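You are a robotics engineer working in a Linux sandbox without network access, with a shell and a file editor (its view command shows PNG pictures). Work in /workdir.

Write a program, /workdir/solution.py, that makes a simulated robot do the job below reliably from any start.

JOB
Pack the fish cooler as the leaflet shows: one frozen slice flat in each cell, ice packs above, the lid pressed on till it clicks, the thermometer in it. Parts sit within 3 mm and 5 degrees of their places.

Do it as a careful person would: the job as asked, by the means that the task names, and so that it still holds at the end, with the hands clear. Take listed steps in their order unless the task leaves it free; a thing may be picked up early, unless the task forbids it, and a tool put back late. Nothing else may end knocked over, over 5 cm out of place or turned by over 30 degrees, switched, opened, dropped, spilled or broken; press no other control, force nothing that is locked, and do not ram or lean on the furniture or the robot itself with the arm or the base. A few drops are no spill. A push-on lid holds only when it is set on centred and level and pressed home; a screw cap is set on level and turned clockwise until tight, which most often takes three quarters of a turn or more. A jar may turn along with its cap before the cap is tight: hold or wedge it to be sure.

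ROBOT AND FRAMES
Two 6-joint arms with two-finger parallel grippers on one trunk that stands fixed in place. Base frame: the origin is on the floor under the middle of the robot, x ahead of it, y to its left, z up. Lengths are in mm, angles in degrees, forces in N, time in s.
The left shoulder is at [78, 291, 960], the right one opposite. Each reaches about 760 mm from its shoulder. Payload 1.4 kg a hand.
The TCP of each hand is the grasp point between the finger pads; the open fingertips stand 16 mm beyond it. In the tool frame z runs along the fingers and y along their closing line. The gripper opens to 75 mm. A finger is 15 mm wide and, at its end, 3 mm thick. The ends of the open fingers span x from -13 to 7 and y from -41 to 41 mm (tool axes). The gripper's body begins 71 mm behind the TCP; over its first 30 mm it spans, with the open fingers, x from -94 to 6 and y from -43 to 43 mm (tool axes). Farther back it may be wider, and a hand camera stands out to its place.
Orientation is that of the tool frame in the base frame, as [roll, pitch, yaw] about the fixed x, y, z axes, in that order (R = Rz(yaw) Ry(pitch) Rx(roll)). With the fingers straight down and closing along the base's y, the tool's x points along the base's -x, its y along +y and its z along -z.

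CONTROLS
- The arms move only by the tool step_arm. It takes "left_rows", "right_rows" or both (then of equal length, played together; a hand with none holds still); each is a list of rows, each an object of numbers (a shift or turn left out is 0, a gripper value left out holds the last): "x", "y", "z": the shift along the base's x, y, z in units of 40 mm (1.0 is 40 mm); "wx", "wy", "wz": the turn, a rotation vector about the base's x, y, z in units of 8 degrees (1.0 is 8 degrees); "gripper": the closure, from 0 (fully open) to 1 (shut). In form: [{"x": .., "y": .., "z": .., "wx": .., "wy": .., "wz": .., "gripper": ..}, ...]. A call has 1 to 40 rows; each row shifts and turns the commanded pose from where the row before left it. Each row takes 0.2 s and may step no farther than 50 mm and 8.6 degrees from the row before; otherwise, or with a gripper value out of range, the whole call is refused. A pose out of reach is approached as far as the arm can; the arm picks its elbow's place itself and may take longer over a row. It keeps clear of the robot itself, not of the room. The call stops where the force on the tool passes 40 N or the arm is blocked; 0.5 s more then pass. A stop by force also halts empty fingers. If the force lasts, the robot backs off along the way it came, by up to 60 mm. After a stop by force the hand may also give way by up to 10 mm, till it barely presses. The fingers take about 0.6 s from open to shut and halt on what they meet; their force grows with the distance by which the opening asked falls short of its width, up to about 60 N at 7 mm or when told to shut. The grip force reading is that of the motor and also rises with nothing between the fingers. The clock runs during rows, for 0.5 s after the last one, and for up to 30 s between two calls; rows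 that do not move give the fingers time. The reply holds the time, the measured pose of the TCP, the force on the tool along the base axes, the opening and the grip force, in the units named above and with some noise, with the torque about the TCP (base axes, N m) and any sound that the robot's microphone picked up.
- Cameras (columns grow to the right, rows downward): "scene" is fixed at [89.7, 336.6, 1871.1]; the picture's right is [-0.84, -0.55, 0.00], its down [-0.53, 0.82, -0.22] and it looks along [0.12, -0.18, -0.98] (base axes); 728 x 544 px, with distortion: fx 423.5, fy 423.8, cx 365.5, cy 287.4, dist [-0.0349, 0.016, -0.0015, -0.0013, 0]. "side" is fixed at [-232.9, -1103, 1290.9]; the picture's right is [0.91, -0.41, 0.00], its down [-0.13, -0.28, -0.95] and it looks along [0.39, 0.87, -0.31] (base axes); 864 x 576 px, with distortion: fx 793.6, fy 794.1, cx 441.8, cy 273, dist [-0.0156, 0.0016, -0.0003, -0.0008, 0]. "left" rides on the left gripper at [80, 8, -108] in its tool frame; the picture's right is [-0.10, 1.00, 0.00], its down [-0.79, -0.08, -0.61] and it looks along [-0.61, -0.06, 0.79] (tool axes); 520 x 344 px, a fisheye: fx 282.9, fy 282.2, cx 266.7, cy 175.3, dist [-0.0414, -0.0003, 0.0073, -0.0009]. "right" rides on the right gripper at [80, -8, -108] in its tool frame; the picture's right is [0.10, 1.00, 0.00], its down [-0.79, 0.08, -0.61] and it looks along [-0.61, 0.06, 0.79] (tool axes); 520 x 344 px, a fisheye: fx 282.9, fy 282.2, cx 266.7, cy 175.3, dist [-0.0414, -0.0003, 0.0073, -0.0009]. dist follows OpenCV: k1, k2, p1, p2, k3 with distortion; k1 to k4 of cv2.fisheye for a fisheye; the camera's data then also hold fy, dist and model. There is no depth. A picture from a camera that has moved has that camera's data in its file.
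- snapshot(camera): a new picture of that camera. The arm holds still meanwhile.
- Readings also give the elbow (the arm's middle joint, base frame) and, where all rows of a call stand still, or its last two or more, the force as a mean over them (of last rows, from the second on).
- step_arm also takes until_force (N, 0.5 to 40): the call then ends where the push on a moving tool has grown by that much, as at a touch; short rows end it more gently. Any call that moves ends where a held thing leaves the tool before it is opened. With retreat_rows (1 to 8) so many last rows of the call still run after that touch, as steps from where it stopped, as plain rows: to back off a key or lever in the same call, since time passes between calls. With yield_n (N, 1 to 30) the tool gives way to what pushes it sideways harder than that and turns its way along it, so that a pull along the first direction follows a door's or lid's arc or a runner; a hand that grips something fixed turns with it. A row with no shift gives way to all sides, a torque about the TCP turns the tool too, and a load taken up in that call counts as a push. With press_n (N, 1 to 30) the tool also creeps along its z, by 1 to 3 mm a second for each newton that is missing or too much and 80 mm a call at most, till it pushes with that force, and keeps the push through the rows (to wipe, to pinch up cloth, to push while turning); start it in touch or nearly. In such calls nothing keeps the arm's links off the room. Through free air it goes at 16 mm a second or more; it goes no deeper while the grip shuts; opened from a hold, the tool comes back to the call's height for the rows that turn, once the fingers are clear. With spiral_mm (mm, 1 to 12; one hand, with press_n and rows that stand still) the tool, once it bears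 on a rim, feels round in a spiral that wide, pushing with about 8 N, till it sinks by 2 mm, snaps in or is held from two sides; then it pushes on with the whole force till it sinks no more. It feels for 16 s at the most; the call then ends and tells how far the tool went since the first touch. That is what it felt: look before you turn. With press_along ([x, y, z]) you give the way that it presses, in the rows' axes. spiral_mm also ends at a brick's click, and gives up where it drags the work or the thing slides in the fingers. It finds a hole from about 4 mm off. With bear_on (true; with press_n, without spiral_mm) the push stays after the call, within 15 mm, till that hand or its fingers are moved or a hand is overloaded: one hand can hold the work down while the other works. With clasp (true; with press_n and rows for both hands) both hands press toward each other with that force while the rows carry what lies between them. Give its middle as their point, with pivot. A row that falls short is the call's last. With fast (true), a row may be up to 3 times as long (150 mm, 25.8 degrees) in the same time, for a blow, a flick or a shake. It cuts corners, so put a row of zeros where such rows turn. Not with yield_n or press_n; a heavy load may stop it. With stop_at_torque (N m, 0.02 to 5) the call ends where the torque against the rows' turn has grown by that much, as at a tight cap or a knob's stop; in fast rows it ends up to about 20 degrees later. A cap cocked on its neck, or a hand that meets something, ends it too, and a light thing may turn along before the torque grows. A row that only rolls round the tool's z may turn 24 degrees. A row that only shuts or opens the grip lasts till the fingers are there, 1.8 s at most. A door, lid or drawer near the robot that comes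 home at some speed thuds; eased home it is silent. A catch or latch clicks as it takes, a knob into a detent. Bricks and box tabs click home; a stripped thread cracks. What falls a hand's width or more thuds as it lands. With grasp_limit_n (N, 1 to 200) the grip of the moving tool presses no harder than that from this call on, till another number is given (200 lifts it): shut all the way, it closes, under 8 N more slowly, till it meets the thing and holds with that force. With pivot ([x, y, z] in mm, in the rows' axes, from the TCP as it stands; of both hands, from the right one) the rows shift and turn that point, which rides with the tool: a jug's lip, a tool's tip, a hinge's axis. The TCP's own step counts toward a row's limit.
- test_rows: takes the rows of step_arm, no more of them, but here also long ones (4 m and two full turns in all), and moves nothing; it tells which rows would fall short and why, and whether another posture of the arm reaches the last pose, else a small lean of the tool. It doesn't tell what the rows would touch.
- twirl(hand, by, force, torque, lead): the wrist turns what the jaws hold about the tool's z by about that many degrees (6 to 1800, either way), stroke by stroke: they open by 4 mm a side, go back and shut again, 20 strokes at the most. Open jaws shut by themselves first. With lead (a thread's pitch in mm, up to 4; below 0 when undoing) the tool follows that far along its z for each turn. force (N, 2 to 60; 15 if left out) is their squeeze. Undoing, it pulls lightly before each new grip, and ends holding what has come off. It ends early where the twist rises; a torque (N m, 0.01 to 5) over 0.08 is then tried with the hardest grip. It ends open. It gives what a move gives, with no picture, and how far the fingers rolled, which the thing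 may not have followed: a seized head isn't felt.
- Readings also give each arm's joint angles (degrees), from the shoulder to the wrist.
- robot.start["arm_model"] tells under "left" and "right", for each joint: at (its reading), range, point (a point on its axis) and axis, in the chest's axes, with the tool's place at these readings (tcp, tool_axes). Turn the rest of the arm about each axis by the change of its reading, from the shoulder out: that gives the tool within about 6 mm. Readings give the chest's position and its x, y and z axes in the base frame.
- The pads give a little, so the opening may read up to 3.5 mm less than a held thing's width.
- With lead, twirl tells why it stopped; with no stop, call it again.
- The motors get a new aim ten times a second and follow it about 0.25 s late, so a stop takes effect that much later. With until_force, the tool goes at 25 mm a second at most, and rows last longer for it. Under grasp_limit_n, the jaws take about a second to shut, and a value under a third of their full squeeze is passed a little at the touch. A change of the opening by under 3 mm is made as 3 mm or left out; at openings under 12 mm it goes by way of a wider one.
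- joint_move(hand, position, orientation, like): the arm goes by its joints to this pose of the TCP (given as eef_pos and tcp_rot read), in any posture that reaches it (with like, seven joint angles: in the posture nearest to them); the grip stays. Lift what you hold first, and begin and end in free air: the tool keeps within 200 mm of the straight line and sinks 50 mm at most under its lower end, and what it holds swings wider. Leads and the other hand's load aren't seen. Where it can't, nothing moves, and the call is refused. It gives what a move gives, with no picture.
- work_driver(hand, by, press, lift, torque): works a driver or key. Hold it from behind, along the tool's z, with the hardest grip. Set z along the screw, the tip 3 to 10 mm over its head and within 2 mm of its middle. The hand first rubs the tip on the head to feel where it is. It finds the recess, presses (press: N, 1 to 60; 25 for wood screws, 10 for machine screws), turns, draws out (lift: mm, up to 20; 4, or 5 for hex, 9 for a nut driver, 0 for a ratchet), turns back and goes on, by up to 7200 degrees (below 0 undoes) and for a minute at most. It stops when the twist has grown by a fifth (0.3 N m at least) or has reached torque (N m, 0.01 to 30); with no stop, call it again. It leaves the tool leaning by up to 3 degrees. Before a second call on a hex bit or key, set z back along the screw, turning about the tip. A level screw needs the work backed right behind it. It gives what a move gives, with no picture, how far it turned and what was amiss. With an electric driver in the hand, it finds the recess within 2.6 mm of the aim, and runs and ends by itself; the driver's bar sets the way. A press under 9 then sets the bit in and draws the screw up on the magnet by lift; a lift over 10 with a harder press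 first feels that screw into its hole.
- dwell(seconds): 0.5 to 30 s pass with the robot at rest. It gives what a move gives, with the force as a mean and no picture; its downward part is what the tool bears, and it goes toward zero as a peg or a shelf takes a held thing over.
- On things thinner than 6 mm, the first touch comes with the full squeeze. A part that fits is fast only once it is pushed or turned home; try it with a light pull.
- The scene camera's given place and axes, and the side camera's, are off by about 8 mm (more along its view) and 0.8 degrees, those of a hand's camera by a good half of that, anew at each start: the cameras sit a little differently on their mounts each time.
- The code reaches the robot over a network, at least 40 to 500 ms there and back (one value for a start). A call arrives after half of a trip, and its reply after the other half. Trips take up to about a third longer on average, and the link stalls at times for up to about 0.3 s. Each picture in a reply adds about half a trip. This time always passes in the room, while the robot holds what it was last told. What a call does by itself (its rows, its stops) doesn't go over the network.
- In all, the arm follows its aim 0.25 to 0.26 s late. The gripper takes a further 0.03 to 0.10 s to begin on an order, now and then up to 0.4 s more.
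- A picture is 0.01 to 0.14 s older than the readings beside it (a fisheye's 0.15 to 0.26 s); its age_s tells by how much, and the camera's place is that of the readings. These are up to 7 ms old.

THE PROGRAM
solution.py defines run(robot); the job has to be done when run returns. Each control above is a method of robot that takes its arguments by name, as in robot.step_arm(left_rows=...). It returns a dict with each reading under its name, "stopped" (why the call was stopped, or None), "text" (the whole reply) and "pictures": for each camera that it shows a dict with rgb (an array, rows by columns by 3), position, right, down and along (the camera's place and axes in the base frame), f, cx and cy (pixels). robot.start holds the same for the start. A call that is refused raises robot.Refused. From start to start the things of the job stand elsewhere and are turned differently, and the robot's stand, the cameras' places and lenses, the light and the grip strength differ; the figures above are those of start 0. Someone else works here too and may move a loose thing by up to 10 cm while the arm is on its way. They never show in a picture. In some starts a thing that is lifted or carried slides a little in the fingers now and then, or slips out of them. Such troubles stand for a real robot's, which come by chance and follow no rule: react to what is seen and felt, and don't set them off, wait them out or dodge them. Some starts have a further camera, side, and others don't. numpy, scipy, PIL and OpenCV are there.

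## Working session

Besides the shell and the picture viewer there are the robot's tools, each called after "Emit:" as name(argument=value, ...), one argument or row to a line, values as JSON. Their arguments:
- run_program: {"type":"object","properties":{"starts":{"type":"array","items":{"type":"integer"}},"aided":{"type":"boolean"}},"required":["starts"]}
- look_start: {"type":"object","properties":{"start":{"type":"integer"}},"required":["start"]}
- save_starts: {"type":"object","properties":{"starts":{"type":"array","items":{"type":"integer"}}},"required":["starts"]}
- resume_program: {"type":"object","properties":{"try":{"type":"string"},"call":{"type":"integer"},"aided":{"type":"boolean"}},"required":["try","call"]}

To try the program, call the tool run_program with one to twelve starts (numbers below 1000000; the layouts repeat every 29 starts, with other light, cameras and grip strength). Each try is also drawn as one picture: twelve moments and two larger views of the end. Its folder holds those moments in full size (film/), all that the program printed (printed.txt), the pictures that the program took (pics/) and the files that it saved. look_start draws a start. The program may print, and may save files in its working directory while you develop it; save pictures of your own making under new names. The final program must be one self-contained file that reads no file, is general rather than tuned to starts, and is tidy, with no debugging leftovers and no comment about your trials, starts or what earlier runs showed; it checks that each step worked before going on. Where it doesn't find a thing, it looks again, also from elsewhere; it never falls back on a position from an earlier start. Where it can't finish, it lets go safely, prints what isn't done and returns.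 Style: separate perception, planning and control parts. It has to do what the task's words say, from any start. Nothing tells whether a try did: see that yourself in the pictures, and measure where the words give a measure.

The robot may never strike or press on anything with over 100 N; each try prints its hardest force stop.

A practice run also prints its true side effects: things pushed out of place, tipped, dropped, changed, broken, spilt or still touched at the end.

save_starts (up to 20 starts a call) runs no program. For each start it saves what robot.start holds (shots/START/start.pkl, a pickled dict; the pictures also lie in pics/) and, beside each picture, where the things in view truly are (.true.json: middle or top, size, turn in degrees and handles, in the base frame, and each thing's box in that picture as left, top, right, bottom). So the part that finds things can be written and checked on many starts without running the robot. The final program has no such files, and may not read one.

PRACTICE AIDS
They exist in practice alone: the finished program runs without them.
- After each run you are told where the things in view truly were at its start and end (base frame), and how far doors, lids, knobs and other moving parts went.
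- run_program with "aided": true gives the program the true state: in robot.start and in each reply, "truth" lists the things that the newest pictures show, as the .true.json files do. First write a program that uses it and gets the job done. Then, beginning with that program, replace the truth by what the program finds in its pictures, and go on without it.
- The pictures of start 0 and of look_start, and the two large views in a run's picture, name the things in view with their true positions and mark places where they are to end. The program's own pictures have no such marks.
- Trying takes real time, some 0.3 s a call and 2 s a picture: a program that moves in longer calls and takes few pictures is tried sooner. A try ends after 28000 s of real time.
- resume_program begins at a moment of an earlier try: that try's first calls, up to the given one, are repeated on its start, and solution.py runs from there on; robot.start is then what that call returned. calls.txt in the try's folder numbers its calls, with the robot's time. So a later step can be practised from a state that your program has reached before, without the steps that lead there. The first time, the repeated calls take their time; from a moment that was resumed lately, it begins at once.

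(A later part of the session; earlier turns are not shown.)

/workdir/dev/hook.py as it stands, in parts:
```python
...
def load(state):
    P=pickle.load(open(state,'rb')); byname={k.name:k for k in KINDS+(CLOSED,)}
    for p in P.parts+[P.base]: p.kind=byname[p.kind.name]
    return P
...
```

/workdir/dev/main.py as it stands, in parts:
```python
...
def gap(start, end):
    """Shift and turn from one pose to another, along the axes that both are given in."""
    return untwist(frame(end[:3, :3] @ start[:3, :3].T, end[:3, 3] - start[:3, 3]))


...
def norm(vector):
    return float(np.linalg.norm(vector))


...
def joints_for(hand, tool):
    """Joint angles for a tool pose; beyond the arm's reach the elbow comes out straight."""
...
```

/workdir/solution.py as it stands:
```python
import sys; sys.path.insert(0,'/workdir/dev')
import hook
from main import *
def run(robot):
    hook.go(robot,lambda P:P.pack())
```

Emit:
run_program(
  starts=[0,19,5,28],
  aided=true,
)

```text
start 0: the program ran to its end; ended at 1425 s after 746 calls; force stops 1, the hardest at 40 N; side effects: fish tray right is still touched; picture: runs/010_start0/film.png
truly, at the start (base frame, mm): blue cooler base middle [415.0, 180.0, 771.0], turned -90.0 degrees; long divider middle [314.0, 478.0, 756.0], turned -89.0 degrees; cross divider middle [273.0, 523.0, 765.0], turned -89.0 degrees; cross divider middle [233.0, 523.0, 765.0], turned -89.0 degrees; frozen fish slice middle [249.0, -39.0, 753.0], turned -78.0 degrees; frozen fish slice middle [256.0, -130.0, 753.0], turned -92.0 degrees; frozen fish slice middle [256.0, -243.0, 753.0], turned 120.0 degrees; frozen fish slice middle [331.0, -32.0, 753.0], turned -95.0 degrees; frozen fish slice middle [338.0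, -124.0, 753.0], turned -81.0 degrees; frozen fish slice middle [346.0, -215.0, 753.0], turned 90.0 degrees; ice pack middle [461.0, -22.0, 754.0], turned -86.0 degrees; ice pack middle [468.0, -114.0, 754.0], turned -86.0 degrees; ice pack middle [475.0, -206.0, 754.0], turned -86.0 degrees; round thermometer middle [255.0, 388.0, 761.0], turned -89.0 degrees; white cooler lid middle [442.0, 480.0, 762.0], turned -89.0 degrees; right fish tray middle [382.0, -121.0, 745.0], turned -86.0 degrees
truly, at the end (base frame, mm): blue cooler base middle [415.0, 180.0, 771.0], turned -90.0 degrees; long divider middle [416.0, 180.0, 764.0], turned 90.0 degrees; cross divider middle [416.0, 141.0, 773.0], turned 180.0 degrees; cross divider middle [415.0, 218.0, 773.0], turned -180.0 degrees; frozen fish slice middle [257.0, -94.0, 753.0], turned -73.0 degrees; frozen fish slice middle [270.0, -199.0, 753.0], turned -111.0 degrees; frozen fish slice middle [289.0, -295.0, 753.0], turned 125.0 degrees; frozen fish slice middle [318.0, -81.0, 753.0], turned -72.0 degrees; frozen fish slice middle [359.0, -168.0, 753.0], turned -74.0 degrees; frozen fish slice middle [377.0, -259.0, 753.0], turned 97.0 degrees; ice pack middle [459.0, -50.0, 754.0], turned -91.0 degrees; ice pack middle [496.0, -173.0, 754.0], turned -88.0 degrees; ice pack middle [500.0, -245.0, 754.0], turned -86.0 degrees; round thermometer middle [256.0, 388.0, 761.0], turned -89.0 degrees; white cooler lid middle [443.0, 480.0, 762.0], turned -89.0 degrees; right fish tray middle [402.0, -162.0, 745.0], turned -79.0 degrees
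 divider is not under the hand.
Setback: the cross divider is not under the hand.
Setback: the left hand does not get to its place.
Setback: the left hand does not get to its place.
Setback: the left hand does not get to its place.
Setback: the left hand does not get to its place.
Setback: the left hand does not get to its place.
Setback: the left hand does not get to its place.
Setback: the left hand does not get to its place.
Setback: the left hand does not get to its place.
Setback: the left hand does not get to its place.
Setback: the left hand does not get to its place.
Setback: the left hand does not get to its place.
Setback: the left hand does not get to its place.
Setback: the left hand does not get to its place.
Setback: the left hand does not get to its place.
Setback: the left hand does not get to its place.
Setback: the left hand does not get to its place.
Setback: the left hand does not get to its place.
Setback: the left hand does not get to its place.
Setback: the left hand does not get to its place.
Setback: the left hand does not get to its place.
Setback: the left hand does not get to its place.
Setback: the left hand does not get to its place.
Setback: the ice pack is not where it was.
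Setback: the ice pack is not where it was.
Setback: the cooler is not where it was.
Setback: the cooler is not where it was.
Setback: the cooler is not where it was.
Setback: the ice pack is not where it was.
Setback: the ice pack is not where it was.
Setback: the left hand was stopped (stopped in row 8 (left hand): the force on the tool passed its limit at 40 N (the readings are from after the stop) (forearm on the other arm); the commanded pose is now the measured one).
Setback: the left hand was stopped (stopped in row 5 (left hand): the arm was blocked (hand on something outside); the commanded pose is now the measured one).
Setback: the left hand was stopped (stopped in row 5 (left hand): the arm was blocked (hand on something outside); the commanded pose is now the measured one).
Setback: the left hand was stopped (stopped in row 5 (left hand): the arm was blocked (hand on something outside); the commanded pose is now the measured one).
Setback: the left hand was stopped (stopped in row 5 (left hand): the arm was blocked (forearm on the other arm); the commanded pose is now the measured one).
Setback: the left hand was stopped (stopped in row 5 (left hand): the arm was blocked (forearm on the other arm); the commanded pose is now the measured one).

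start 19: the program ran to its end; ended at 1507 s after 1202 calls; force stops 0; side effects: none; picture: runs/010_start19/film.png
truly, at the start (base frame, mm): blue cooler base middle [419.0, 277.0, 771.0], turned -88.0 degrees; long divider middle [323.0, 570.0, 756.0], turned -89.0 degrees; cross divider middle [282.0, 614.0, 765.0], turned -89.0 degrees; cross divider middle [242.0, 614.0, 765.0], turned -89.0 degrees; frozen fish slice middle [264.0, 51.0, 753.0], turned -82.0 degrees; frozen fish slice middle [264.0, -41.0, 753.0], turned -96.0 degrees; frozen fish slice middle [265.0, -133.0, 753.0], turned -87.0 degrees; frozen fish slice middle [347.0, 51.0, 753.0], turned -99.0 degrees; frozen fish slice middle [347.0, -41.0, 753.0], turned -85.0 degrees; frozen fish slice middle [349.0, -132.0, 753.0], turned 86.0 degrees; ice pack middle [477.0, 52.0, 754.0], turned -90.0 degrees; ice pack middle [478.0, -40.0, 754.0], turned -90.0 degrees; ice pack middle [478.0, -132.0, 754.0], turned -90.0 degrees; round thermometer middle [264.0, 479.0, 761.0], turned -89.0 degrees; white cooler lid middle [451.0, 571.0, 762.0], turned -89.0 degrees; right fish tray middle [391.0, -40.0, 745.0], turned -90.0 degrees
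truly, at the end (base frame, mm): blue cooler base middle [420.0, 276.0, 771.0], turned -88.0 degrees; long divider middle [420.0, 276.0, 764.0], turned -88.0 degrees; cross divider middle [419.0, 315.0, 773.0], turned -178.0 degrees; cross divider middle [421.0, 238.0, 773.0], turned -178.0 degrees; frozen fish slice middle [264.0, 51.0, 753.0], turned -82.0 degrees; frozen fish slice middle [264.0, -41.0, 753.0], turned -96.0 degrees; frozen fish slice middle [265.0, -133.0, 753.0], turned -87.0 degrees; frozen fish slice middle [455.0, 276.0, 761.0], turned -89.0 degrees; frozen fish slice middle [457.0, 200.0, 761.0], turned -89.0 degrees; frozen fish slice middle [364.0, -144.0, 753.0], turned 88.0 degrees; ice pack middle [421.0, 200.0, 786.0], turned -89.0 degrees; ice pack middle [420.0, 276.0, 786.0], turned -88.0 degrees; ice pack middle [417.0, 352.0, 786.0], turned -88.0 degrees; round thermometer middle [264.0, 479.0, 761.0], turned -89.0 degrees; white cooler lid middle [451.0, 571.0, 762.0], turned -89.0 degrees; left fish tray middle [383.0, 570.0, 752.0], turned -89.0 degrees
Setback: the slice is not under the hand.
Setback: the slice has been moved.
Setback: the slice is not seen in the fingers.
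Setback: the slice is not seen in the fingers.
Setback: the slice is not seen in the fingers.
Setback: the slice is not seen in the fingers.
Setback: the slice is not seen in the fingers.
Setback: the slice is not seen in the fingers.
Setback: the slice is not seen in the fingers.
Setback: the slice is not seen in the fingers.
Setback: the slice is not seen in the fingers.
Setback: the slice is not seen in the fingers.
Setback: the slice is not seen in the fingers.
Setback: the slice is not seen in the fingers.
Setback: the slice is not seen in the fingers.
Setback: the slice is not seen in the fingers.
Setback: the slice is not seen in the fingers.
Setback: the fingers do not come down beside the ice pack.
Setback: the fingers do not come down beside the ice pack.
Setback: the fingers do not come down beside the ice pack.
Setback: the fingers do not come down beside the ice pack.
Setback: the fingers do not come down beside the ice pack.
Setback: the fingers do not come down beside the ice pack.
Setback: the fingers do not come down beside the ice pack.

start 5: the program ran to its end; ended at 1095 s after 602 calls; force stops 0; side effects: cool box on the floor; picture: runs/010_start5/film.png
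truly, at the start (base frame, mm): blue cooler base middle [595.0, 130.0, 771.0], turned -92.0 degrees; long divider middle [475.0, 431.0, 756.0], turned -88.0 degrees; cross divider middle [434.0, 475.0, 765.0], turned -88.0 degrees; cross divider middle [394.0, 474.0, 765.0], turned -88.0 degrees; frozen fish slice middle [403.0, -93.0, 753.0], turned -82.0 degrees; frozen fish slice middle [404.0, -185.0, 753.0], turned -96.0 degrees; frozen fish slice middle [390.0, -293.0, 753.0], turned 150.0 degrees; frozen fish slice middle [486.0, -92.0, 753.0], turned -99.0 degrees; frozen fish slice middle [487.0, -184.0, 753.0], turned -85.0 degrees; frozen fish slice middle [489.0, -276.0, 753.0], turned 86.0 degrees; ice pack middle [617.0, -91.0, 754.0], turned -90.0 degrees; ice pack middle [618.0, -183.0, 754.0], turned -90.0 degrees; ice pack middle [618.0, -275.0, 754.0], turned -90.0 degrees; round thermometer middle [418.0, 339.0, 761.0], turned -88.0 degrees; white cooler lid middle [603.0, 435.0, 762.0], turned -88.0 degrees; right fish tray middle [530.0, -184.0, 745.0], turned -90.0 degrees
truly, at the end (base frame, mm): blue cooler base middle [471.0, 77.0, 31.0], turned 57.0 degrees; long divider middle [470.0, 452.0, 756.0], turned -86.0 degrees; cross divider middle [427.0, 494.0, 765.0], turned -86.0 degrees; cross divider middle [387.0, 491.0, 765.0], turned -86.0 degrees; frozen fish slice middle [403.0, -93.0, 753.0], turned -82.0 degrees; frozen fish slice middle [404.0, -185.0, 753.0], turned -96.0 degrees; frozen fish slice middle [390.0, -293.0, 753.0], turned 150.0 degrees; frozen fish slice middle [486.0, -92.0, 753.0], turned -99.0 degrees; frozen fish slice middle [487.0, -184.0, 753.0], turned -85.0 degrees; frozen fish slice middle [489.0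, -276.0, 753.0], turned 86.0 degrees; ice pack middle [617.0, -91.0, 754.0], turned -90.0 degrees; ice pack middle [186.0, -68.0, 56.0], turned 151.0 degrees; ice pack middle [618.0, -275.0, 754.0], turned -90.0 degrees; round thermometer middle [417.0, 358.0, 761.0], turned -86.0 degrees; white cooler lid middle [598.0, 461.0, 762.0], turned -86.0 degrees; right fish tray middle [530.0, -184.0, 745.0], turned -90.0 degrees
Setback: the base is not under the hand.
Setback: the long divider is not where it was.
Setback: the long divider is not where it was.
Setback: the long divider is not where it was.
Setback: the long divider is not where it was.
Setback: the long divider is not where it was.
Setback: the long divider is not where it was.
Setback: the long divider is not where it was.
Setback: the cross divider is not where it was.
Setback: the cross divider is not where it was.
Setback: the cross divider is not where it was.
Setback: the cross divider is not where it was.
Setback: the cross divider is not where it was.
Setback: the cross divider is not where it was.
Setback: the cross divider is not where it was.
Setback: the cross divider is not where it was.
Setback: the cross divider is not where it was.
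Setback: the cross divider is not where it was.
Setback: the slice is not under the hand.
Setback: the slice is not under the hand.
Setback: the slice is not under the hand.
Setback: the slice is not under the hand.
Setback: the slice is not under the hand.
Setback: the slice is not under the hand.
Setback: the slice is not under the hand.
Setback: the slice is not under the hand.
Setback: the slice is not under the hand.
Setback: the slice is not under the hand.
Setback: the slice is not under the hand.
Setback: the slice is not under the hand.
Setback: the slice is not under the hand.
Setback: the slice is not under the hand.
Setback: the slice is not under the hand.
Setback: the slice is not under the hand.
Setback: the slice is not under the hand.
Setback: the slice is not under the hand.
Setback: the slice is not under the hand.
Setback: the slice is not under the hand.
Setback: the slice is not under the hand.
Setback: the slice is not under the hand.
Setback: the cooler is not where it was.
Setback: the cooler is not where it was.
Setback: the cooler is not where it was.
Setback: the cooler is not where it was.
Setback: the cooler is not where it was.
Setback: the cooler is not where it was.
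Setback: the cooler is not where it was.
Setback: the cooler is not where it was.
Setback: the cooler is not where it was.
Setback: the cooler is not where it was.

start 28: the program ran to its end; ended at 1313 s after 820 calls; force stops 0; side effects: ice pack is still touched; picture: runs/010_start28/film.png
truly, at the start (base frame, mm): blue cooler base middle [372.0, 135.0, 771.0], turned -86.0 degrees; long divider middle [273.0, 463.0, 756.0], turned -90.0 degrees; cross divider middle [233.0, 508.0, 765.0], turned -90.0 degrees; cross divider middle [193.0, 508.0, 765.0], turned -90.0 degrees; frozen fish slice middle [194.0, -109.0, 753.0], turned -79.0 degrees; frozen fish slice middle [198.0, -201.0, 753.0], turned -93.0 degrees; frozen fish slice middle [211.0, -276.0, 753.0], turned -167.0 degrees; frozen fish slice middle [277.0, -105.0, 753.0], turned -96.0 degrees; frozen fish slice middle [281.0, -197.0, 753.0], turned -82.0 degrees; frozen fish slice middle [286.0, -289.0, 753.0], turned 89.0 degrees; ice pack middle [407.0, -99.0, 754.0], turned -87.0 degrees; ice pack middle [411.0, -191.0, 754.0], turned -87.0 degrees; ice pack middle [416.0, -283.0, 754.0], turned -87.0 degrees; round thermometer middle [213.0, 373.0, 761.0], turned -90.0 degrees; white cooler lid middle [401.0, 463.0, 762.0], turned -90.0 degrees; left fish tray middle [333.0, 463.0, 752.0], turned -90.0 degrees
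truly, at the end (base frame, mm): blue cooler base middle [372.0, 136.0, 771.0], turned -86.0 degrees; long divider middle [274.0, 456.0, 756.0], turned -90.0 degrees; cross divider middle [234.0, 508.0, 765.0], turned -90.0 degrees; cross divider middle [194.0, 508.0, 765.0], turned -90.0 degrees; frozen fish slice middle [194.0, -109.0, 753.0], turned -79.0 degrees; frozen fish slice middle [198.0, -201.0, 753.0], turned -93.0 degrees; frozen fish slice middle [211.0, -276.0, 753.0], turned -167.0 degrees; frozen fish slice middle [277.0, -105.0, 753.0], turned -96.0 degrees; frozen fish slice middle [281.0, -197.0, 753.0], turned -82.0 degrees; frozen fish slice middle [286.0, -289.0, 753.0], turned 89.0 degrees; ice pack middle [103.0, 38.0, 1071.0], turned 55.0 degrees; ice pack middle [411.0, -191.0, 754.0], turned -87.0 degrees; ice pack middle [416.0, -283.0, 754.0], turned -87.0 degrees; round thermometer middle [214.0, 373.0, 761.0], turned -90.0 degrees; white cooler lid middle [402.0, 463.0, 762.0], turned -90.0 degrees; right fish tray middle [324.0, -195.0, 745.0], turned -87.0 degrees
long divider is not seen in the fingers.
Setback: the long divider is not seen in the fingers.
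Setback: the long divider is not seen in the fingers.
Setback: the long divider is not seen in the fingers.
Setback: the long divider is not seen in the fingers.
Setback: the cross divider is not under the hand.
Setback: the cross divider is not under the hand.
Setback: the cross divider is not under the hand.
Setback: the cross divider is not under the hand.
Setback: the cross divider is not under the hand.
Setback: the cross divider is not under the hand.
Setback: the cross divider is not under the hand.
Setback: the cross divider is not under the hand.
Setback: the cross divider is not under the hand.
Setback: the cross divider is not under the hand.
Setback: the left hand does not get to its place.
Setback: the left hand does not get to its place.
Setback: the left hand does not get to its place.
Setback: the left hand does not get to its place.
Setback: the left hand does not get to its place.
Setback: the left hand does not get to its place.
Setback: the left hand does not get to its place.
Setback: the left hand does not get to its place.
Setback: the left hand does not get to its place.
Setback: the left hand does not get to its place.
Setback: the left hand does not get to its place.
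Setback: the left hand does not get to its place.
Setback: the left hand does not get to its place.
Setback: the left hand does not get to its place.
Setback: the left hand does not get to its place.
Setback: the left hand does not get to its place.
Setback: the left hand does not get to its place.
Setback: the left hand does not get to its place.
Setback: the left hand does not get to its place.
Setback: the left hand does not get to its place.
Setback: the left hand does not get to its place.
Setback: the left hand does not get to its place.
Setback: the ice pack is not where it was.
Setback: the ice pack is held up above its place.
Setback: the left hand does not get to its place.
Setback: the left hand does not get to its place.
Setback: the left hand does not get to its place.
Setback: the left hand does not get to its place.
Setback: the left hand does not get to its place.
Setback: the left hand does not get to its place.
Setback: the left hand does not get to its place.
Setback: the left hand does not get to its place.
Setback: the left hand does not get to its place.
Setback: the left hand does not get to its place.
Setback: the left hand does not get to its place.
```

```bash
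cd /workdir; for s in 5; do grep -v "cal True\|PIC.*calibrate" runs/010_start$s/log.txt | cut -c1-200 | head -50; done
```

```text
[3/6s] PIC 0 scene overhead_views
[6/14s] PIC 1 scene overhead_views
[6/14s] PARTS bas[583 152  87] lid[593 456  91] lon[465 451  91] cro[385 493  92] cro[424 494  92] ice[602 -68   0] ice[ 602 -160    0] ice[ 605 -251    0] sli[474 -68 172] sli[ 392 -160   -6] sli[ 47
[22/54s] CAL right [  0.3   0.4  -0.2  -0.9   1.8  -3.5  -0.1   1.3   1.3  -0.9   5.4  -3.4  -0.1   0.4   0.3 -14.5  22.7  -0. ]
[41/100s] CAL left [-0.6 -1.2 -1.2 -0.7 -0.7  6.   0.4  2.4  4.8  0.7  2.8  2.6  0.3  0.4  0.2 -6.9 29.5 -1.4]
[41/100s] STATE 41 
[41/100s] MOVE base left tilt 15 cost 2.9 (582.6 156.5 740.0 y87.3 l0.0) -> (502.6 156.5 740.0 y87.3 l0.0) seat None
[42/102s]    grip 34 -> 34.4 0.1
[44/105s] PIC 19 left take_hold
[44/105s]    refit base m107/107/182 s1.4 (582.1 157.4 738.1 y87.1 l0.2) d[ 0.9  0.6 -1.9  0.2  0.  -0.2]
[49/114s]    settle 4 [-0.3  0.8 -1.1  0.3 -0.   0.3] lag 55.2 
[50/114s] PIC 20 left take_hold
[50/114s]    refit base m44/97/182 s0.7 NONE
[50/114s] SETBACK the base is not under the hand
[50/114s] STATE 50 
[50/114s] MOVE base left tilt 15 cost 3.0 (582.1 157.4 738.1 y87.1 l0.2) -> (502.1 157.4 738.1 y87.1 l0.2) seat None
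[50/114s]    grip 34 -> 34.4 0.0
[52/119s] PIC 21 left take_hold
[52/119s]    refit base m118/118/182 s0.9 (582.3 157.4 739.2 y87.1 l0.1) d[-0.  -0.2  1.2 -0.1  0.1 -0. ]
[56/127s]    settle 3 [ 0.9  1.1 -1.6  0.  -0.2 -0.5] lag 87.6 
[57/127s] PIC 22 left take_hold
[57/127s]    refit base m89/97/182 s2.8 (583.2 155.3 740.6 y86.9 l0.2) d[-2.  -1.1  1.3 -0.1  0.1 -0.2]
[58/128s]    settle 1 [ 0.3 -0.5 -1.8  0.1  0.4 -0.1] lag 88.8 
[64/135s]    lower 6 [-0.5 -0.9 -0.4 -0.1  0.1 -0.1] lag 95.0 [-1.0, 0.4, 0.9]
[66/137s]    settle 2 [-0.8  0.2  1.4 -0.  -0.1 -0. ] lag 91.9 
[67/138s]    grip 0 -> 12.0 36.9
[69/146s]    grip 28 -> 27.8 0.0
[72/149s] PIC 23 left slide_cooler
[72/149s]    refit base m117/117/182 s3.4 (327.4 179.4 739.4 y-124.8 l0.3) d[  3.2 -12.1  -1.2   0.2  -0.2  -0.8]
[72/149s] STATE 72 long divider
[72/149s] MOVE long divider left tilt 0 cost 0.0 (465.0 450.9 744.0 y91.4 l0.0) -> (0.0 0.0 12.0 y0.0 l0.0) seat 0
[73/150s]    grip 22 -> 21.8 0.0
[75/151s] PIC 24 left take_hold
[75/151s]    refit long divider m0/0/118 s0.0 NONE
[75/151s] SETBACK the long divider is not where it was
[75/151s] STATE 75 long divider
[78/156s] PIC 25 scene overhead_views
[81/161s] PIC 26 scene overhead_views
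[81/161s] MOVE long divider left tilt 0 cost 0.0 (460.2 471.9 744.0 y93.7 l0.0) -> (0.0 0.0 12.0 y0.0 l0.0) seat 0
[81/161s]    grip 22 -> 21.8 0.2
[83/163s] PIC 27 left take_hold
[83/163s]    refit long divider m0/0/118 s0.0 NONE
[83/163s] SETBACK the long divider is not where it was
[83/163s] STATE 83 long divider
[86/168s] PIC 28 scene overhead_views
[89/173s] PIC 29 scene overhead_views
[89/173s] MOVE long divider left tilt 0 cost 0.0 (460.2 472.5 744.0 y93.7 l0.0) -> (0.0 0.0 12.0 y0.0 l0.0) seat 0
[89/173s]    grip 22 -> 21.8 0.2
[91/175s] PIC 30 left take_hold
[91/175s]    refit long divider m0/0/118 s0.0 NONE
```

```bash
cd /workdir; grep -n "SETBACK\|MOVE\|SEAT\|CAL\|!!" runs/010_start0/log.txt | cut -c1-170 | head -40; echo; grep -n "SETBACK\|MOVE\|SEAT\|CAL\|!!" runs/010_start28/log.txt | cut -c1-170 | head -14;  echo; grep -n "SETBACK\|MOVE\|SEAT\|CAL\|!!" runs/010_start19/log.txt | cut -c1-170 | head -36
```

```text
20:[22/62s] CAL right [  0.9  -0.8   0.2   0.2   1.   -1.3   0.6   1.3   1.7  -0.4   1.7  -7.4  -0.4   0.6   0.2   5.6 -16.9  -0.6]
41:[43/127s] CAL left [  0.2  -1.3  -0.4   3.1  -0.8   5.4   1.    1.2   6.2  -0.9  -5.5  -1.6   0.3   0.8   0.2   0.7 -12.   -0.6]
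43:[43/127s] MOVE None
45:[43/127s] MOVE long divider left tilt 0 cost 0.0 (313.0 466.7 744.0 y90.9 l0.0) -> (0.0 0.0 12.0 y180.0 l0.0) seat 0
69:[69/177s] SETBACK the long divider is not seen in the fingers
83:[84/199s] SETBACK the long divider is not seen in the fingers
97:[95/216s] SETBACK the long divider is not seen in the fingers
104:[106/242s] MOVE long divider left tilt 0 cost 0.0 (315.6 467.9 745.0 y90.8 l0.1) -> (0.0 0.0 12.0 y180.0 l0.0) seat 0
122:[126/279s] SETBACK the long divider is not seen in the fingers
130:[131/287s] SETBACK the long divider is not seen in the fingers
138:[137/297s] SETBACK the long divider is not seen in the fingers
145:[150/325s] MOVE long divider left tilt 0 cost 0.0 (315.2 468.2 745.9 y90.7 l0.5) -> (0.0 0.0 12.0 y180.0 l0.0) seat 0
180:[201/409s]   SEAT long divider [0. 0.] [-1.8 -1.3  0.1  0.   0.   0.2] truth [-1. -1.  0.  0.]
182:[201/409s] MOVE cross divider left tilt 0 cost 0.5 (272.8 510.4 744.0 y90.6 l0.0) -> (-38.5 0.0 12.0 y-90.0 l0.0) seat 0
191:[207/425s] SETBACK the cross divider is not under the hand
193:[207/425s] MOVE cross divider left tilt 0 cost 0.5 (274.3 512.1 743.7 y90.8 l0.5) -> (-38.5 0.0 12.0 y-90.0 l0.0) seat 0
200:[211/430s] SETBACK the cross divider is not under the hand
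202:[211/430s] MOVE cross divider left tilt 0 cost 0.5 (275.0 510.9 743.6 y90.5 l0.7) -> (-38.5 0.0 12.0 y-90.0 l0.0) seat 0
209:[216/437s] SETBACK the cross divider is not under the hand
211:[216/437s] MOVE cross divider left tilt 0 cost 0.5 (275.7 511.1 743.6 y90.6 l0.7) -> (-38.5 0.0 12.0 y-90.0 l0.0) seat 0
240:[263/512s]   SEAT cross divider [-38.5   0. ] [-1.8 -0.   0.1  0.2  0.  -0.2] truth [-2.  -0.5  0.   0. ]
241:[263/512s] MOVE cross divider left tilt 0 cost 0.5 (232.6 510.9 744.0 y91.1 l0.0) -> (38.5 0.0 12.0 y-90.0 l0.0) seat 1
270:[317/600s]   SEAT cross divider [-38.5   0. ] [-1.8  1.6  0.  -0.1  0.  -0.3] truth [-1.   0.5  0.   0. ]
273:[317/600s]   SEAT cross divider [38.5  0. ] [-0.2  1.2  0.  -0.2  0.   0. ] truth [0.  0.5 0.  0. ]
275:[317/600s] MOVE slice left tilt 10 cost 0.2 (251.1 -54.3 744.0 y13.0 l0.0) -> (-76.7 -37.6 12.0 y90.0 l0.0) seat 0
279:[328/622s] SETBACK the left hand does not get to its place
281:[329/626s] MOVE slice left tilt 10 cost 0.2 (246.6 -54.3 745.4 y12.3 l0.1) -> (-76.7 -37.6 12.0 y90.0 l0.0) seat 0
285:[339/642s] SETBACK the left hand does not get to its place
287:[340/647s] MOVE slice left tilt 10 cost 0.2 (247.8 -49.9 745.0 y12.5 l0.1) -> (-76.7 -37.6 12.0 y90.0 l0.0) seat 0
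291:[350/664s] SETBACK the left hand does not get to its place
293:[351/668s] MOVE slice left tilt 10 cost 0.2 (248.0 -49.3 744.8 y12.5 l0.2) -> (-76.7 -37.6 12.0 y90.0 l0.0) seat 0
297:[361/684s] SETBACK the left hand does not get to its place
299:[362/688s] MOVE slice left tilt 10 cost 0.2 (248.1 -49.7 744.6 y12.9 l0.2) -> (-76.7 -37.6 12.0 y90.0 l0.0) seat 0
303:[372/705s] SETBACK the left hand does not get to its place
305:[373/709s] MOVE slice left tilt 10 cost 0.2 (248.2 -49.8 744.5 y12.6 l0.2) -> (-76.7 -37.6 12.0 y90.0 l0.0) seat 0
309:[383/726s] SETBACK the left hand does not get to its place
311:[384/730s] MOVE slice left tilt 10 cost 0.2 (248.3 -50.6 744.4 y12.5 l0.2) -> (-76.7 -37.6 12.0 y90.0 l0.0) seat 0
315:[394/747s] SETBACK the left hand does not get to its place
317:[395/751s] MOVE slice left tilt 10 cost 0.2 (248.6 -50.1 744.2 y12.9 l0.3) -> (-76.7 -37.6 12.0 y90.0 l0.0) seat 0
321:[405/768s] SETBACK the left hand does not get to its place

20:[22/60s] CAL right [ 0.5 -0.1 -0.9  2.  -0.7  0.7  0.5  2.   2.3  2.6  1.8  7.9 -0.2  0.1 -0.  10.3  5.8 -1.4]
41:[43/120s] CAL left [ 0.2 -1.4 -0.6 -0.4 -1.9 -2.1  1.3  1.6  6.1  2.1  0.1 -9.4 -0.2  0.5  0.   2.1  8.5 -1. ]
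43:[43/120s] MOVE None
45:[43/120s] MOVE long divider left tilt 0 cost 0.0 (270.4 461.3 744.0 y91.6 l0.0) -> (0.0 0.0 12.0 y180.0 l0.0) seat 0
58:[61/155s] SETBACK the long divider is not seen in the fingers
61:[63/157s] SETBACK the long divider is not seen in the fingers
64:[65/159s] SETBACK the long divider is not seen in the fingers
71:[75/180s] MOVE long divider left tilt 0 cost 0.0 (276.8 461.4 744.1 y90.4 l0.0) -> (0.0 0.0 12.0 y180.0 l0.0) seat 0
89:[97/215s] SETBACK the long divider is not seen in the fingers
92:[99/218s] SETBACK the long divider is not seen in the fingers
100:[104/225s] SETBACK the long divider is not seen in the fingers
107:[115/248s] MOVE long divider left tilt 0 cost 0.0 (276.7 461.4 744.4 y90.4 l0.3) -> (0.0 0.0 12.0 y180.0 l0.0) seat 0
125:[138/285s] SETBACK the long divider is not seen in the fingers
133:[146/296s] SETBACK the long divider is not seen in the fingers

20:[22/55s] CAL right [ 1.2 -0.7 -0.2  2.   2.3  1.9  0.9  1.2  2.9 -0.3  2.9 -2.4 -0.1  0.1  0.4 29.2 -0.5 -0. ]
41:[43/110s] CAL left [ 1.3 -0.3 -0.4 -4.4  1.4 -0.5  0.3  0.6  2.4 -2.5 -2.  -0.5  0.1  0.   0.4 21.5  4.2  0.1]
43:[43/110s] MOVE None
45:[43/110s] MOVE long divider left tilt 0 cost 0.0 (340.3 572.6 744.0 y91.5 l0.0) -> (0.0 0.0 12.0 y0.0 l0.0) seat 0
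80:[98/176s]   SEAT long divider [0. 0.] [ 0.5 -0.9  0.  -0.  -0.  -0.2] truth [-1.  0.  0.  0.]
82:[98/176s] MOVE cross divider left tilt 0 cost 0.5 (260.5 614.0 744.0 y91.8 l0.0) -> (-38.5 0.0 12.0 y-90.0 l0.0) seat 0
111:[145/233s]   SEAT cross divider [-38.5   0. ] [-0.3 -0.8  0.   0.1  0.   0.1] truth [ 0.3 -0.5  0.   0. ]
112:[145/233s] MOVE cross divider left tilt 0 cost 0.5 (300.4 615.9 744.0 y91.6 l0.0) -> (38.5 0.0 12.0 y-90.0 l0.0) seat 1
141:[192/291s]   SEAT cross divider [-38.5   0. ] [-0.3  0.7 -0.   0.1  0.  -0. ] truth [ 0.3 -0.5  0.   0. ]
144:[192/291s]   SEAT cross divider [38.5  0. ] [-0.6  0.2  0.  -0.1  0.   0.1] truth [-0.3  0.5  0.   0. ]
146:[192/291s] MOVE slice left tilt 10 cost 0.2 (374.0 -39.9 744.0 y6.0 l0.0) -> (-76.7 -37.6 12.0 y-90.0 l0.0) seat 0
180:[230/336s]   SEAT slice [-76.7 -37.6] [ 1.4 -0.3 -0.   0.  -0.  -0.5] truth [ 3.2 -0.5  0.  -1. ]
181:[230/336s] MOVE slice left tilt 10 cost 0.2 (372.5 53.1 744.0 y-7.7 l0.0) -> (0.0 -37.6 12.0 y-90.0 l0.0) seat 2
188:[236/343s] SETBACK the slice is not under the hand
190:[237/346s] MOVE slice left tilt 10 cost 0.2 (372.0 53.0 743.7 y-7.8 l0.1) -> (0.0 -37.6 12.0 y-90.0 l0.0) seat 2
197:[239/347s] SETBACK the slice has been moved
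199:[239/347s] MOVE slice left tilt 10 cost 0.2 (389.6 -0.8 743.8 y-12.4 l0.0) -> (0.0 -37.6 12.0 y-90.0 l0.0) seat 2
233:[281/395s]   SEAT slice [-76.7 -37.6] [ 1.4  0.  -0.  -0.  -0.  -0.7] truth [ 3.2 -0.5  0.  -1. ]
236:[281/395s]   SEAT slice [  0.  -37.6] [ 2.4  0.8 -0.   0.  -0.  -0.6] truth [ 3.6  1.2  0.  -1. ]
250:[306/425s]   SEAT slice [-76.7 -37.6] [ 1.7 -0.1 -0.  -0.  -0.  -0.6] truth [ 3.2 -0.5  0.  -1. ]
253:[306/425s]   SEAT slice [  0.  -37.6] [ 2.2  0.8 -0.   0.  -0.  -0.4] truth [ 3.6  1.2  0.  -1. ]
267:[331/456s]   SEAT slice [-76.7 -37.6] [ 1.7 -0.1 -0.   0.  -0.  -0.5] truth [ 3.2 -0.5  0.  -1. ]
270:[331/456s]   SEAT slice [  0.  -37.6] [ 1.8  0.9 -0.   0.  -0.  -0. ] truth [ 2.6  1.2  0.  -1. ]
284:[356/486s]   SEAT slice [-76.7 -37.6] [ 1.6 -0.3 -0.   0.  -0.  -0.1] truth [ 3.2 -0.5  0.  -1. ]
287:[356/486s]   SEAT slice [  0.  -37.6] [ 1.3  1.  -0.   0.  -0.  -0.3] truth [ 1.6  1.3  0.  -1. ]
288:[356/486s] MOVE slice left tilt 24 cost 1.7 (376.1 -132.7 744.0 y-2.7 l0.0) -> (76.7 -37.6 12.0 y-90.0 l0.0) seat 4
306:[374/511s] SETBACK the slice is not seen in the fingers
314:[380/518s] SETBACK the slice is not seen in the fingers
317:[382/520s] SETBACK the slice is not seen in the fingers
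324:[394/537s] MOVE slice left tilt 24 cost 1.5 (377.6 -131.0 744.3 y-2.6 l0.0) -> (76.7 -37.6 12.0 y-90.0 l0.0) seat 4
342:[414/563s] SETBACK the slice is not seen in the fingers
350:[420/570s] SETBACK the slice is not seen in the fingers
358:[425/575s] SETBACK the slice is not seen in the fingers
365:[438/593s] MOVE slice left tilt 24 cost 1.5 (378.0 -130.7 744.4 y-2.4 l0.1) -> (76.7 -37.6 12.0 y-90.0 l0.0) seat 4
383:[459/619s] SETBACK the slice is not seen in the fingers
386:[461/622s] SETBACK the slice is not seen in the fingers
```

```bash
cd /workdir; sed -n 42,70p runs/010_start5/calls.txt | cut -c1-220; cd dev; python3 - <<'E'
import pickle,glob
from main import *
np.set_printoptions(precision=1,suppress=True,linewidth=200)
M=pickle.load(open('../runs/010_start5/mot.pkl','rb'))
for m in M:
    if 39<=m['call']<=69: print(m['call'],m['who'],m['n'],m['cmd'][:3,3],gap(m['cmd'],m['read']),joints_for('left',m['cmd']).round())
d=pickle.load(open('../runs/010_start5/raw/019.pkl','rb')); print(d['reply']['text'])
d=pickle.load(open('../runs/010_start5/raw/020.pkl','rb')); print(d['reply']['text'])
E
```

```text
42 102.5 s step_arm
43 104.8 s step_arm
44 104.9 s snapshot
45 106.2 s step_arm
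46 110.3 s step_arm
47 111.7 s step_arm
48 112.8 s step_arm
49 113.8 s step_arm
50 113.9 s snapshot
51 119.2 s step_arm
52 119.3 s snapshot
53 120.5 s step_arm
54 124.7 s step_arm
55 126.1 s step_arm
56 127.2 s step_arm
57 127.3 s snapshot
58 128.4 s step_arm
59 129.4 s step_arm
60 130.5 s step_arm
61 131.5 s step_arm
62 132.6 s step_arm
63 133.6 s step_arm
64 134.6 s step_arm
65 135.7 s step_arm
66 136.7 s step_arm
67 138.5 s step_arm
68 145.6 s step_arm
69 146.4 s step_arm
70 148.2 s step_arm
40 move 14 [509.4 101.8 868.1] [ 2.2 -1.3  0.9 -0.5 -0.1 -0.2] [ -20.   55.   35.   92.   -4. -107.]
42 grip 1 [509.4 101.8 868.1] [ 2.3  0.2 -3.1 -0.2 -0.   0. ] [ -20.   55.   35.   92.   -4. -107.]
43 move 30 [510.1 219.  873.3] [ -1.6 -87.5   7.6  12.4  17.  129.9] [-10.  47.  47.  85.  15.  76.]
45 move 35 [506.1 144.6 823.9] [  1.4 -21.   54.6  12.   22.3 147.2] [-18.  50.  53.  72.  16.  69.]
46 settle 17 [505.6 159.9 779.6] [ -0.  -20.2  54.2  17.1  18.6 147.6] [ -12.   58.   51.   85.    8. -157.]
47 settle 4 [506.8 161.5 773.3] [ -0.2 -20.1  54.1  16.6  18.7 147.5] [ -12.   60.   48.   85.    5. -137.]
48 settle 2 [507.1 161.7 772.4] [ -0.8 -20.9  54.1  16.2  18.9 147.9] [ -12.   60.   48.   84.    5. -134.]
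49 settle 2 [507.6 162.4 772.3] [ -0.3 -21.6  55.2  16.1  19.2 147.5] [ -11.   61.   48.   84.    5. -134.]
51 move 25 [510.8 224.2 867.9] [  -6.5 -101.4   37.8    8.4   28.1  146. ] [-8. 43. 56. 78. 19. 82.]
53 move 38 [507.9 148.7 820.8] [ -3.  -29.3  86.5   5.6  32.3 155.8] [-17.  46.  62.  64.  19.  75.]
54 settle 18 [509.7 167.6 752.9] [ -4.2 -29.5  85.9  20.9  23.4 156.9] [ -10.   63.   47.   84.    8. -145.]
55 settle 4 [511.  170.7 743.2] [ -4.  -30.2  86.3  19.2  20.8 157.2] [ -10.   66.   45.   83.    4. -125.]
56 settle 2 [511.1 171.7 741.4] [ -5.  -31.1  87.6  18.6  21.  157.3] [ -10.   66.   45.   82.    4. -123.]
58 settle 2 [512.6 171.2 737.5] [ -5.  -30.6  88.8  17.5  20.9 157.3] [ -10.   67.   44.   82.    4. -122.]
59 lower 2 [512.6 170.9 731.5] [ -4.5 -30.7  93.3  17.9  21.2 157.2] [ -10.   68.   44.   82.    4. -122.]
60 lower 2 [512.2 170.9 725.5] [ -4.  -31.5  93.   18.6  20.6 156.9] [ -10.   69.   43.   82.    4. -122.]
61 lower 2 [511.7 171.5 719.5] [ -3.9 -32.3  93.7  18.7  19.7 156.9] [ -10.   69.   43.   81.    3. -122.]
62 lower 2 [511.5 172.2 713.5] [ -3.9 -32.2  92.9  18.3  19.9 156.9] [ -10.   70.   44.   80.    3. -122.]
63 lower 2 [511.5 172.3 710.7] [ -3.6 -32.1  93.8  18.6  19.9 156.9] [ -10.   70.   43.   80.    3. -122.]
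64 lower 2 [511.2 172.3 709.2] [ -3.2 -31.2  95.   18.8  19.7 157. ] [ -10.   71.   43.   80.    3. -122.]
65 settle 2 [510.9 171.5 708.8] [ -3.9 -31.2  93.1  19.3  19.7 157. ] [ -10.   71.   43.   80.    3. -122.]
66 settle 2 [511.3 171.4 710.5] [ -3.  -31.4  91.9  19.   20.  157. ] [ -10.   70.   43.   80.    4. -122.]
67 grip 1 [511.3 171.4 710.5] [ -2.8 -32.6  91.2  19.   19.9 156.9] [ -10.   70.   43.   80.    4. -122.]
68 move 32 [426.9 149.7 793.2] [  1.  -30.5  77.4   1.1  31.9 155.8] [-21.  32.  94.  44.  18.  73.]
69 grip 1 [426.9 149.7 793.2] [ -4.7 -29.5  79.8   2.6  31.5 155.9] [-21.  32.  94.  44.  18.  73.]
time_s: 104.8
left_eef_pos: [508.5, 131.5, 880.9]
left_tcp_rot: [178.7, -1.1, -134.9]
left_force: [8.7, -2.4, 0.7]
left_ft_torque: [0.02, 0.0, 0.0]
left_grip_width: 34.4
left_finger_force: 0.2
left_joint angles: [15.8, 64.3, 0.0, 28.9, 88.4, 89.6, 60.9]
left_elbow: [308.0, 229.9, 1073.8]
left hand out of reach, approached as far as the arm can: row 8 (row 8: joint 4 at its end (1 is at the shoulder); short by 2.0 mm and 3.0 degrees)
right_eef_pos: [206.6, -523.0, 990.3]
right_tcp_rot: [178.4, 11.2, 176.2]
right_force: [-0.1, 0.5, -0.7]
right_ft_torque: [-0.04, 0.0, -0.02]
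right_grip_width: 75.0
right_finger_force: 0.0
right_joint angles: [-55.5, -0.4, 0.0, 101.6, 73.2, 80.2, -51.4]
right_elbow: [70.0, -314.9, 1223.9]
left joints allow a turn about the tool's z of: [0.0, -50.0]
chest position: [-0.1, 0.2, 960.0]
chest axes: [[1.0, 0.0, 0.0], [0.0, 1.0, 0.0], [0.0, 0.0, 1.0]]
time_s: 113.8
left_eef_pos: [507.3, 140.8, 827.5]
left_tcp_rot: [-176.6, 15.3, 94.1]
left_force: [0.5, 0.5, -0.9]
left_ft_torque: [-0.01, 0.0, 0.07]
left_grip_width: 34.4
left_finger_force: 0.0
left_joint angles: [19.0, 53.2, 0.0, 60.9, 63.1, 74.6, -67.0]
left_elbow: [279.0, 224.9, 1118.0]
right_eef_pos: [206.6, -523.1, 990.4]
right_tcp_rot: [178.4, 11.2, 176.2]
right_force: [0.6, -0.4, -0.3]
right_ft_torque: [-0.02, 0.01, 0.02]
right_grip_width: 75.0
right_finger_force: 0.0
right_joint angles: [-55.5, -0.4, 0.0, 101.6, 73.2, 80.2, -51.4]
right_elbow: [70.0, -314.9, 1223.9]
left joints allow a turn about the tool's z of: [50.0, -190.0]
chest position: [-0.1, 0.2, 960.0]
chest axes: [[1.0, 0.0, 0.0], [0.0, 1.0, 0.0], [0.0, 0.0, 1.0]]
```

```bash
cd /workdir/dev; sed -n 275,280p ../runs/010_start0/log.txt | cut -c1-200; python3 - <<'E'
import pickle,glob,collections,re
from main import *
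np.set_printoptions(precision=1,suppress=True,linewidth=200)
M=pickle.load(open('../runs/010_start0/mot.pkl','rb'))
for m in M:
    if 317<=m['call']<=329: print(m['call'],m['who'],m['n'],m['read'][:3,3],gap(m['cmd'],m['read']),joints_for('left',m['read']).round())
for s in (0,28,19):
    C=collections.Counter()
    for f in sorted(glob.glob(f'../runs/010_start{s}/raw/*.pkl')):
        for l in pickle.load(open(f,'rb'))['reply']['text'].split('\n'):
            if not re.match(r'(left_|right_|time_s|chest|(left|right) joints allow)',l): C[re.sub(r'[\d.]+','#',l)[:230]]+=1
    print(s,C)
M=pickle.load(open('../runs/010_start28/mot.pkl','rb'))
k=[i for i,m in enumerate(M) if norm(gap(m['cmd'],m['read'])[:2])>12][0]
for m in M[k-2:k+6]: print(m['call'],m['who'],m['n'],m['read'][:3,3],gap(m['cmd'],m['read']),joints_for(m['hand'],m['read']).round())
E
grep -n "does not get" ../runs/010_start28/log.txt | head -1; grep -B5 -m1 "does not get" ../runs/010_start28/log.txt | cut -c1-160; grep -n "test_rows" -r ../runs/00[3-8]*/solution.py | head
```

```text
[317/600s] MOVE slice left tilt 10 cost 0.2 (251.1 -54.3 744.0 y13.0 l0.0) -> (-76.7 -37.6 12.0 y90.0 l0.0) seat 0
[318/602s]    grip 66 -> 66.0 0.1
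[320/611s] PIC 63 left take_hold
[320/611s]    refit slice m48/48/48 s1.5 (246.6 -54.3 745.4 y12.3 l0.1) d[-4.3  1.   1.4 -0.   0.1 -0.7]
[328/622s] SETBACK the left hand does not get to its place
[329/626s] STATE 329 slice
318 grip 1 [396.2 255.5 889.8] [-3.9  3.9 -5.5 -0.3  0.6 -0. ] [ -6.  26.  79.  74.   1. -11.]
319 move 36 [255.  -41.3 837.9] [ 1.9  5.6  0.3  0.1 -0.4  0.8] [-62.  31.  84.  65.  10.  99.]
321 move 3 [242.  -43.7 806.8] [ 5.4  5.3 12.2  0.2 -0.4  0.6] [-64.  33.  88.  59.  10.  98.]
322 settle 3 [242.1 -43.9 806.2] [10.7  5.1 24.2  0.4 -0.7  0.9] [-64.  33.  88.  59.  10.  98.]
323 settle 3 [242.1 -43.8 806.2] [16.   5.1 36.3  0.7 -1.   1.2] [-64.  33.  88.  59.  10.  98.]
324 settle 3 [242.  -43.8 806.2] [21.2  5.  48.4  1.  -1.3  1.4] [-64.  33.  88.  59.  10.  98.]
325 settle 3 [242.  -43.8 806.1] [26.4  4.9 60.5  1.2 -1.6  1.7] [-64.  33.  88.  59.  10.  98.]
326 settle 3 [241.9 -43.8 806.1] [31.5  4.8 72.5  1.5 -1.9  2. ] [-64.  33.  88.  59.  10.  98.]
327 settle 3 [241.9 -43.8 806.1] [36.6  4.7 84.5  1.7 -2.1  2.3] [-64.  33.  88.  59.  10.  98.]
328 settle 3 [241.9 -43.8 806.1] [41.8  4.6 96.6  2.  -2.3  2.5] [-64.  33.  88.  59.  10.  98.]
329 move 16 [279.7 -43.5 962.1] [38.3  6.2 93.4  1.8 -2.3  2.4] [-60.  30.  56.  95.   7. 100.]
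0 Counter({'left hand out of reach, approached as far as the arm can: row # (row #: joint # at its end (# is at the shoulder); short by # mm and # degrees)': 24, "right hand out of reach, approached as far as the arm can: row # (row #: the arm can't take that pose from this posture; short by # mm and # degrees)": 6, "left hand out of reach, approached as far as the arm can: row # (row #: the arm would meet the robot's body; short by # mm and # degrees)": 3, 'right hand out of reach, approached as far as the arm can: row # (row #: the arm would meet the other arm; short by # mm and # degrees)': 1})
28 Counter({'left hand out of reach, approached as far as the arm can: row # (row #: joint # at its end (# is at the shoulder); short by # mm and # degrees)': 24, "left hand out of reach, approached as far as the arm can: row # (row #: the arm would meet the robot's body; short by # mm and # degrees)": 13, 'the left forearm leant on something, up to # N': 1})
19 Counter()
408 move 3 [236.7 480.4 810.5] [-1.1  7.6 21.4  0.4 -0.   0. ] [ 53.  17. 114.  50.   3. -35.]
410 grip 1 [235.3 478.9 809.1] [-2.5  6.1 20.   0.1  0.2  0. ] [ 53.  17. 114.  50.   3. -35.]
411 move 40 [207.3 -63.4 883.2] [ 0.7 52.1 73.5  1.9 -0.  19.7] [-69.  30.  74.  76.  11.  81.]
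412 move 6 [ 205.2 -111.1  833.1] [-1.4  4.4 23.4 -0.3  0.1  0.2] [-72.  41.  67.  73.  12.  99.]
414 move 3 [ 205.4 -111.4  833.1] [13.3  2.5 65.8 -0.6  0.   0.4] [-72.  41.  67.  73.  12.  99.]
415 settle 5 [ 205.4 -111.4  833.1] [ 25.7  -0.8 102.5  -1.2   0.    0.7] [-72.  41.  67.  73.  12.  99.]
416 settle 5 [ 205.4 -111.4  833. ] [ 38.2  -4.2 139.1  -1.8   0.    0.9] [-72.  41.  67.  73.  12.  99.]
417 settle 5 [ 205.4 -111.3  833. ] [ 50.6  -7.5 175.8  -2.4   0.    1.2] [-72.  41.  67.  73.  12.  99.]
418:[421/738s] SETBACK the left hand does not get to its place
[409/715s] STATE 409 slice
[409/715s] MOVE slice left tilt 10 cost 0.2 (200.9 -104.7 744.0 y11.5 l0.0) -> (-76.7 -37.6 12.0 y90.0 l0.0) seat 0
[410/717s]    grip 66 -> 66.4 0.1
[413/728s] PIC 101 left take_hold
[413/728s]    refit slice m48/48/48 s1.4 (197.1 -102.1 745.3 y11.4 l0.1) d[-3.2  3.3  1.3 -0.   0.1 -0.1]
[421/738s] SETBACK the left hand does not get to its place
../runs/004_start0/solution.py:20:    r = robot.test_rows(left_rows=[{"x": 10}]); show('test', r)
../runs/008_start0/solution.py:13:            try: t=robot.test_rows(left_rows=rows)['text']
```

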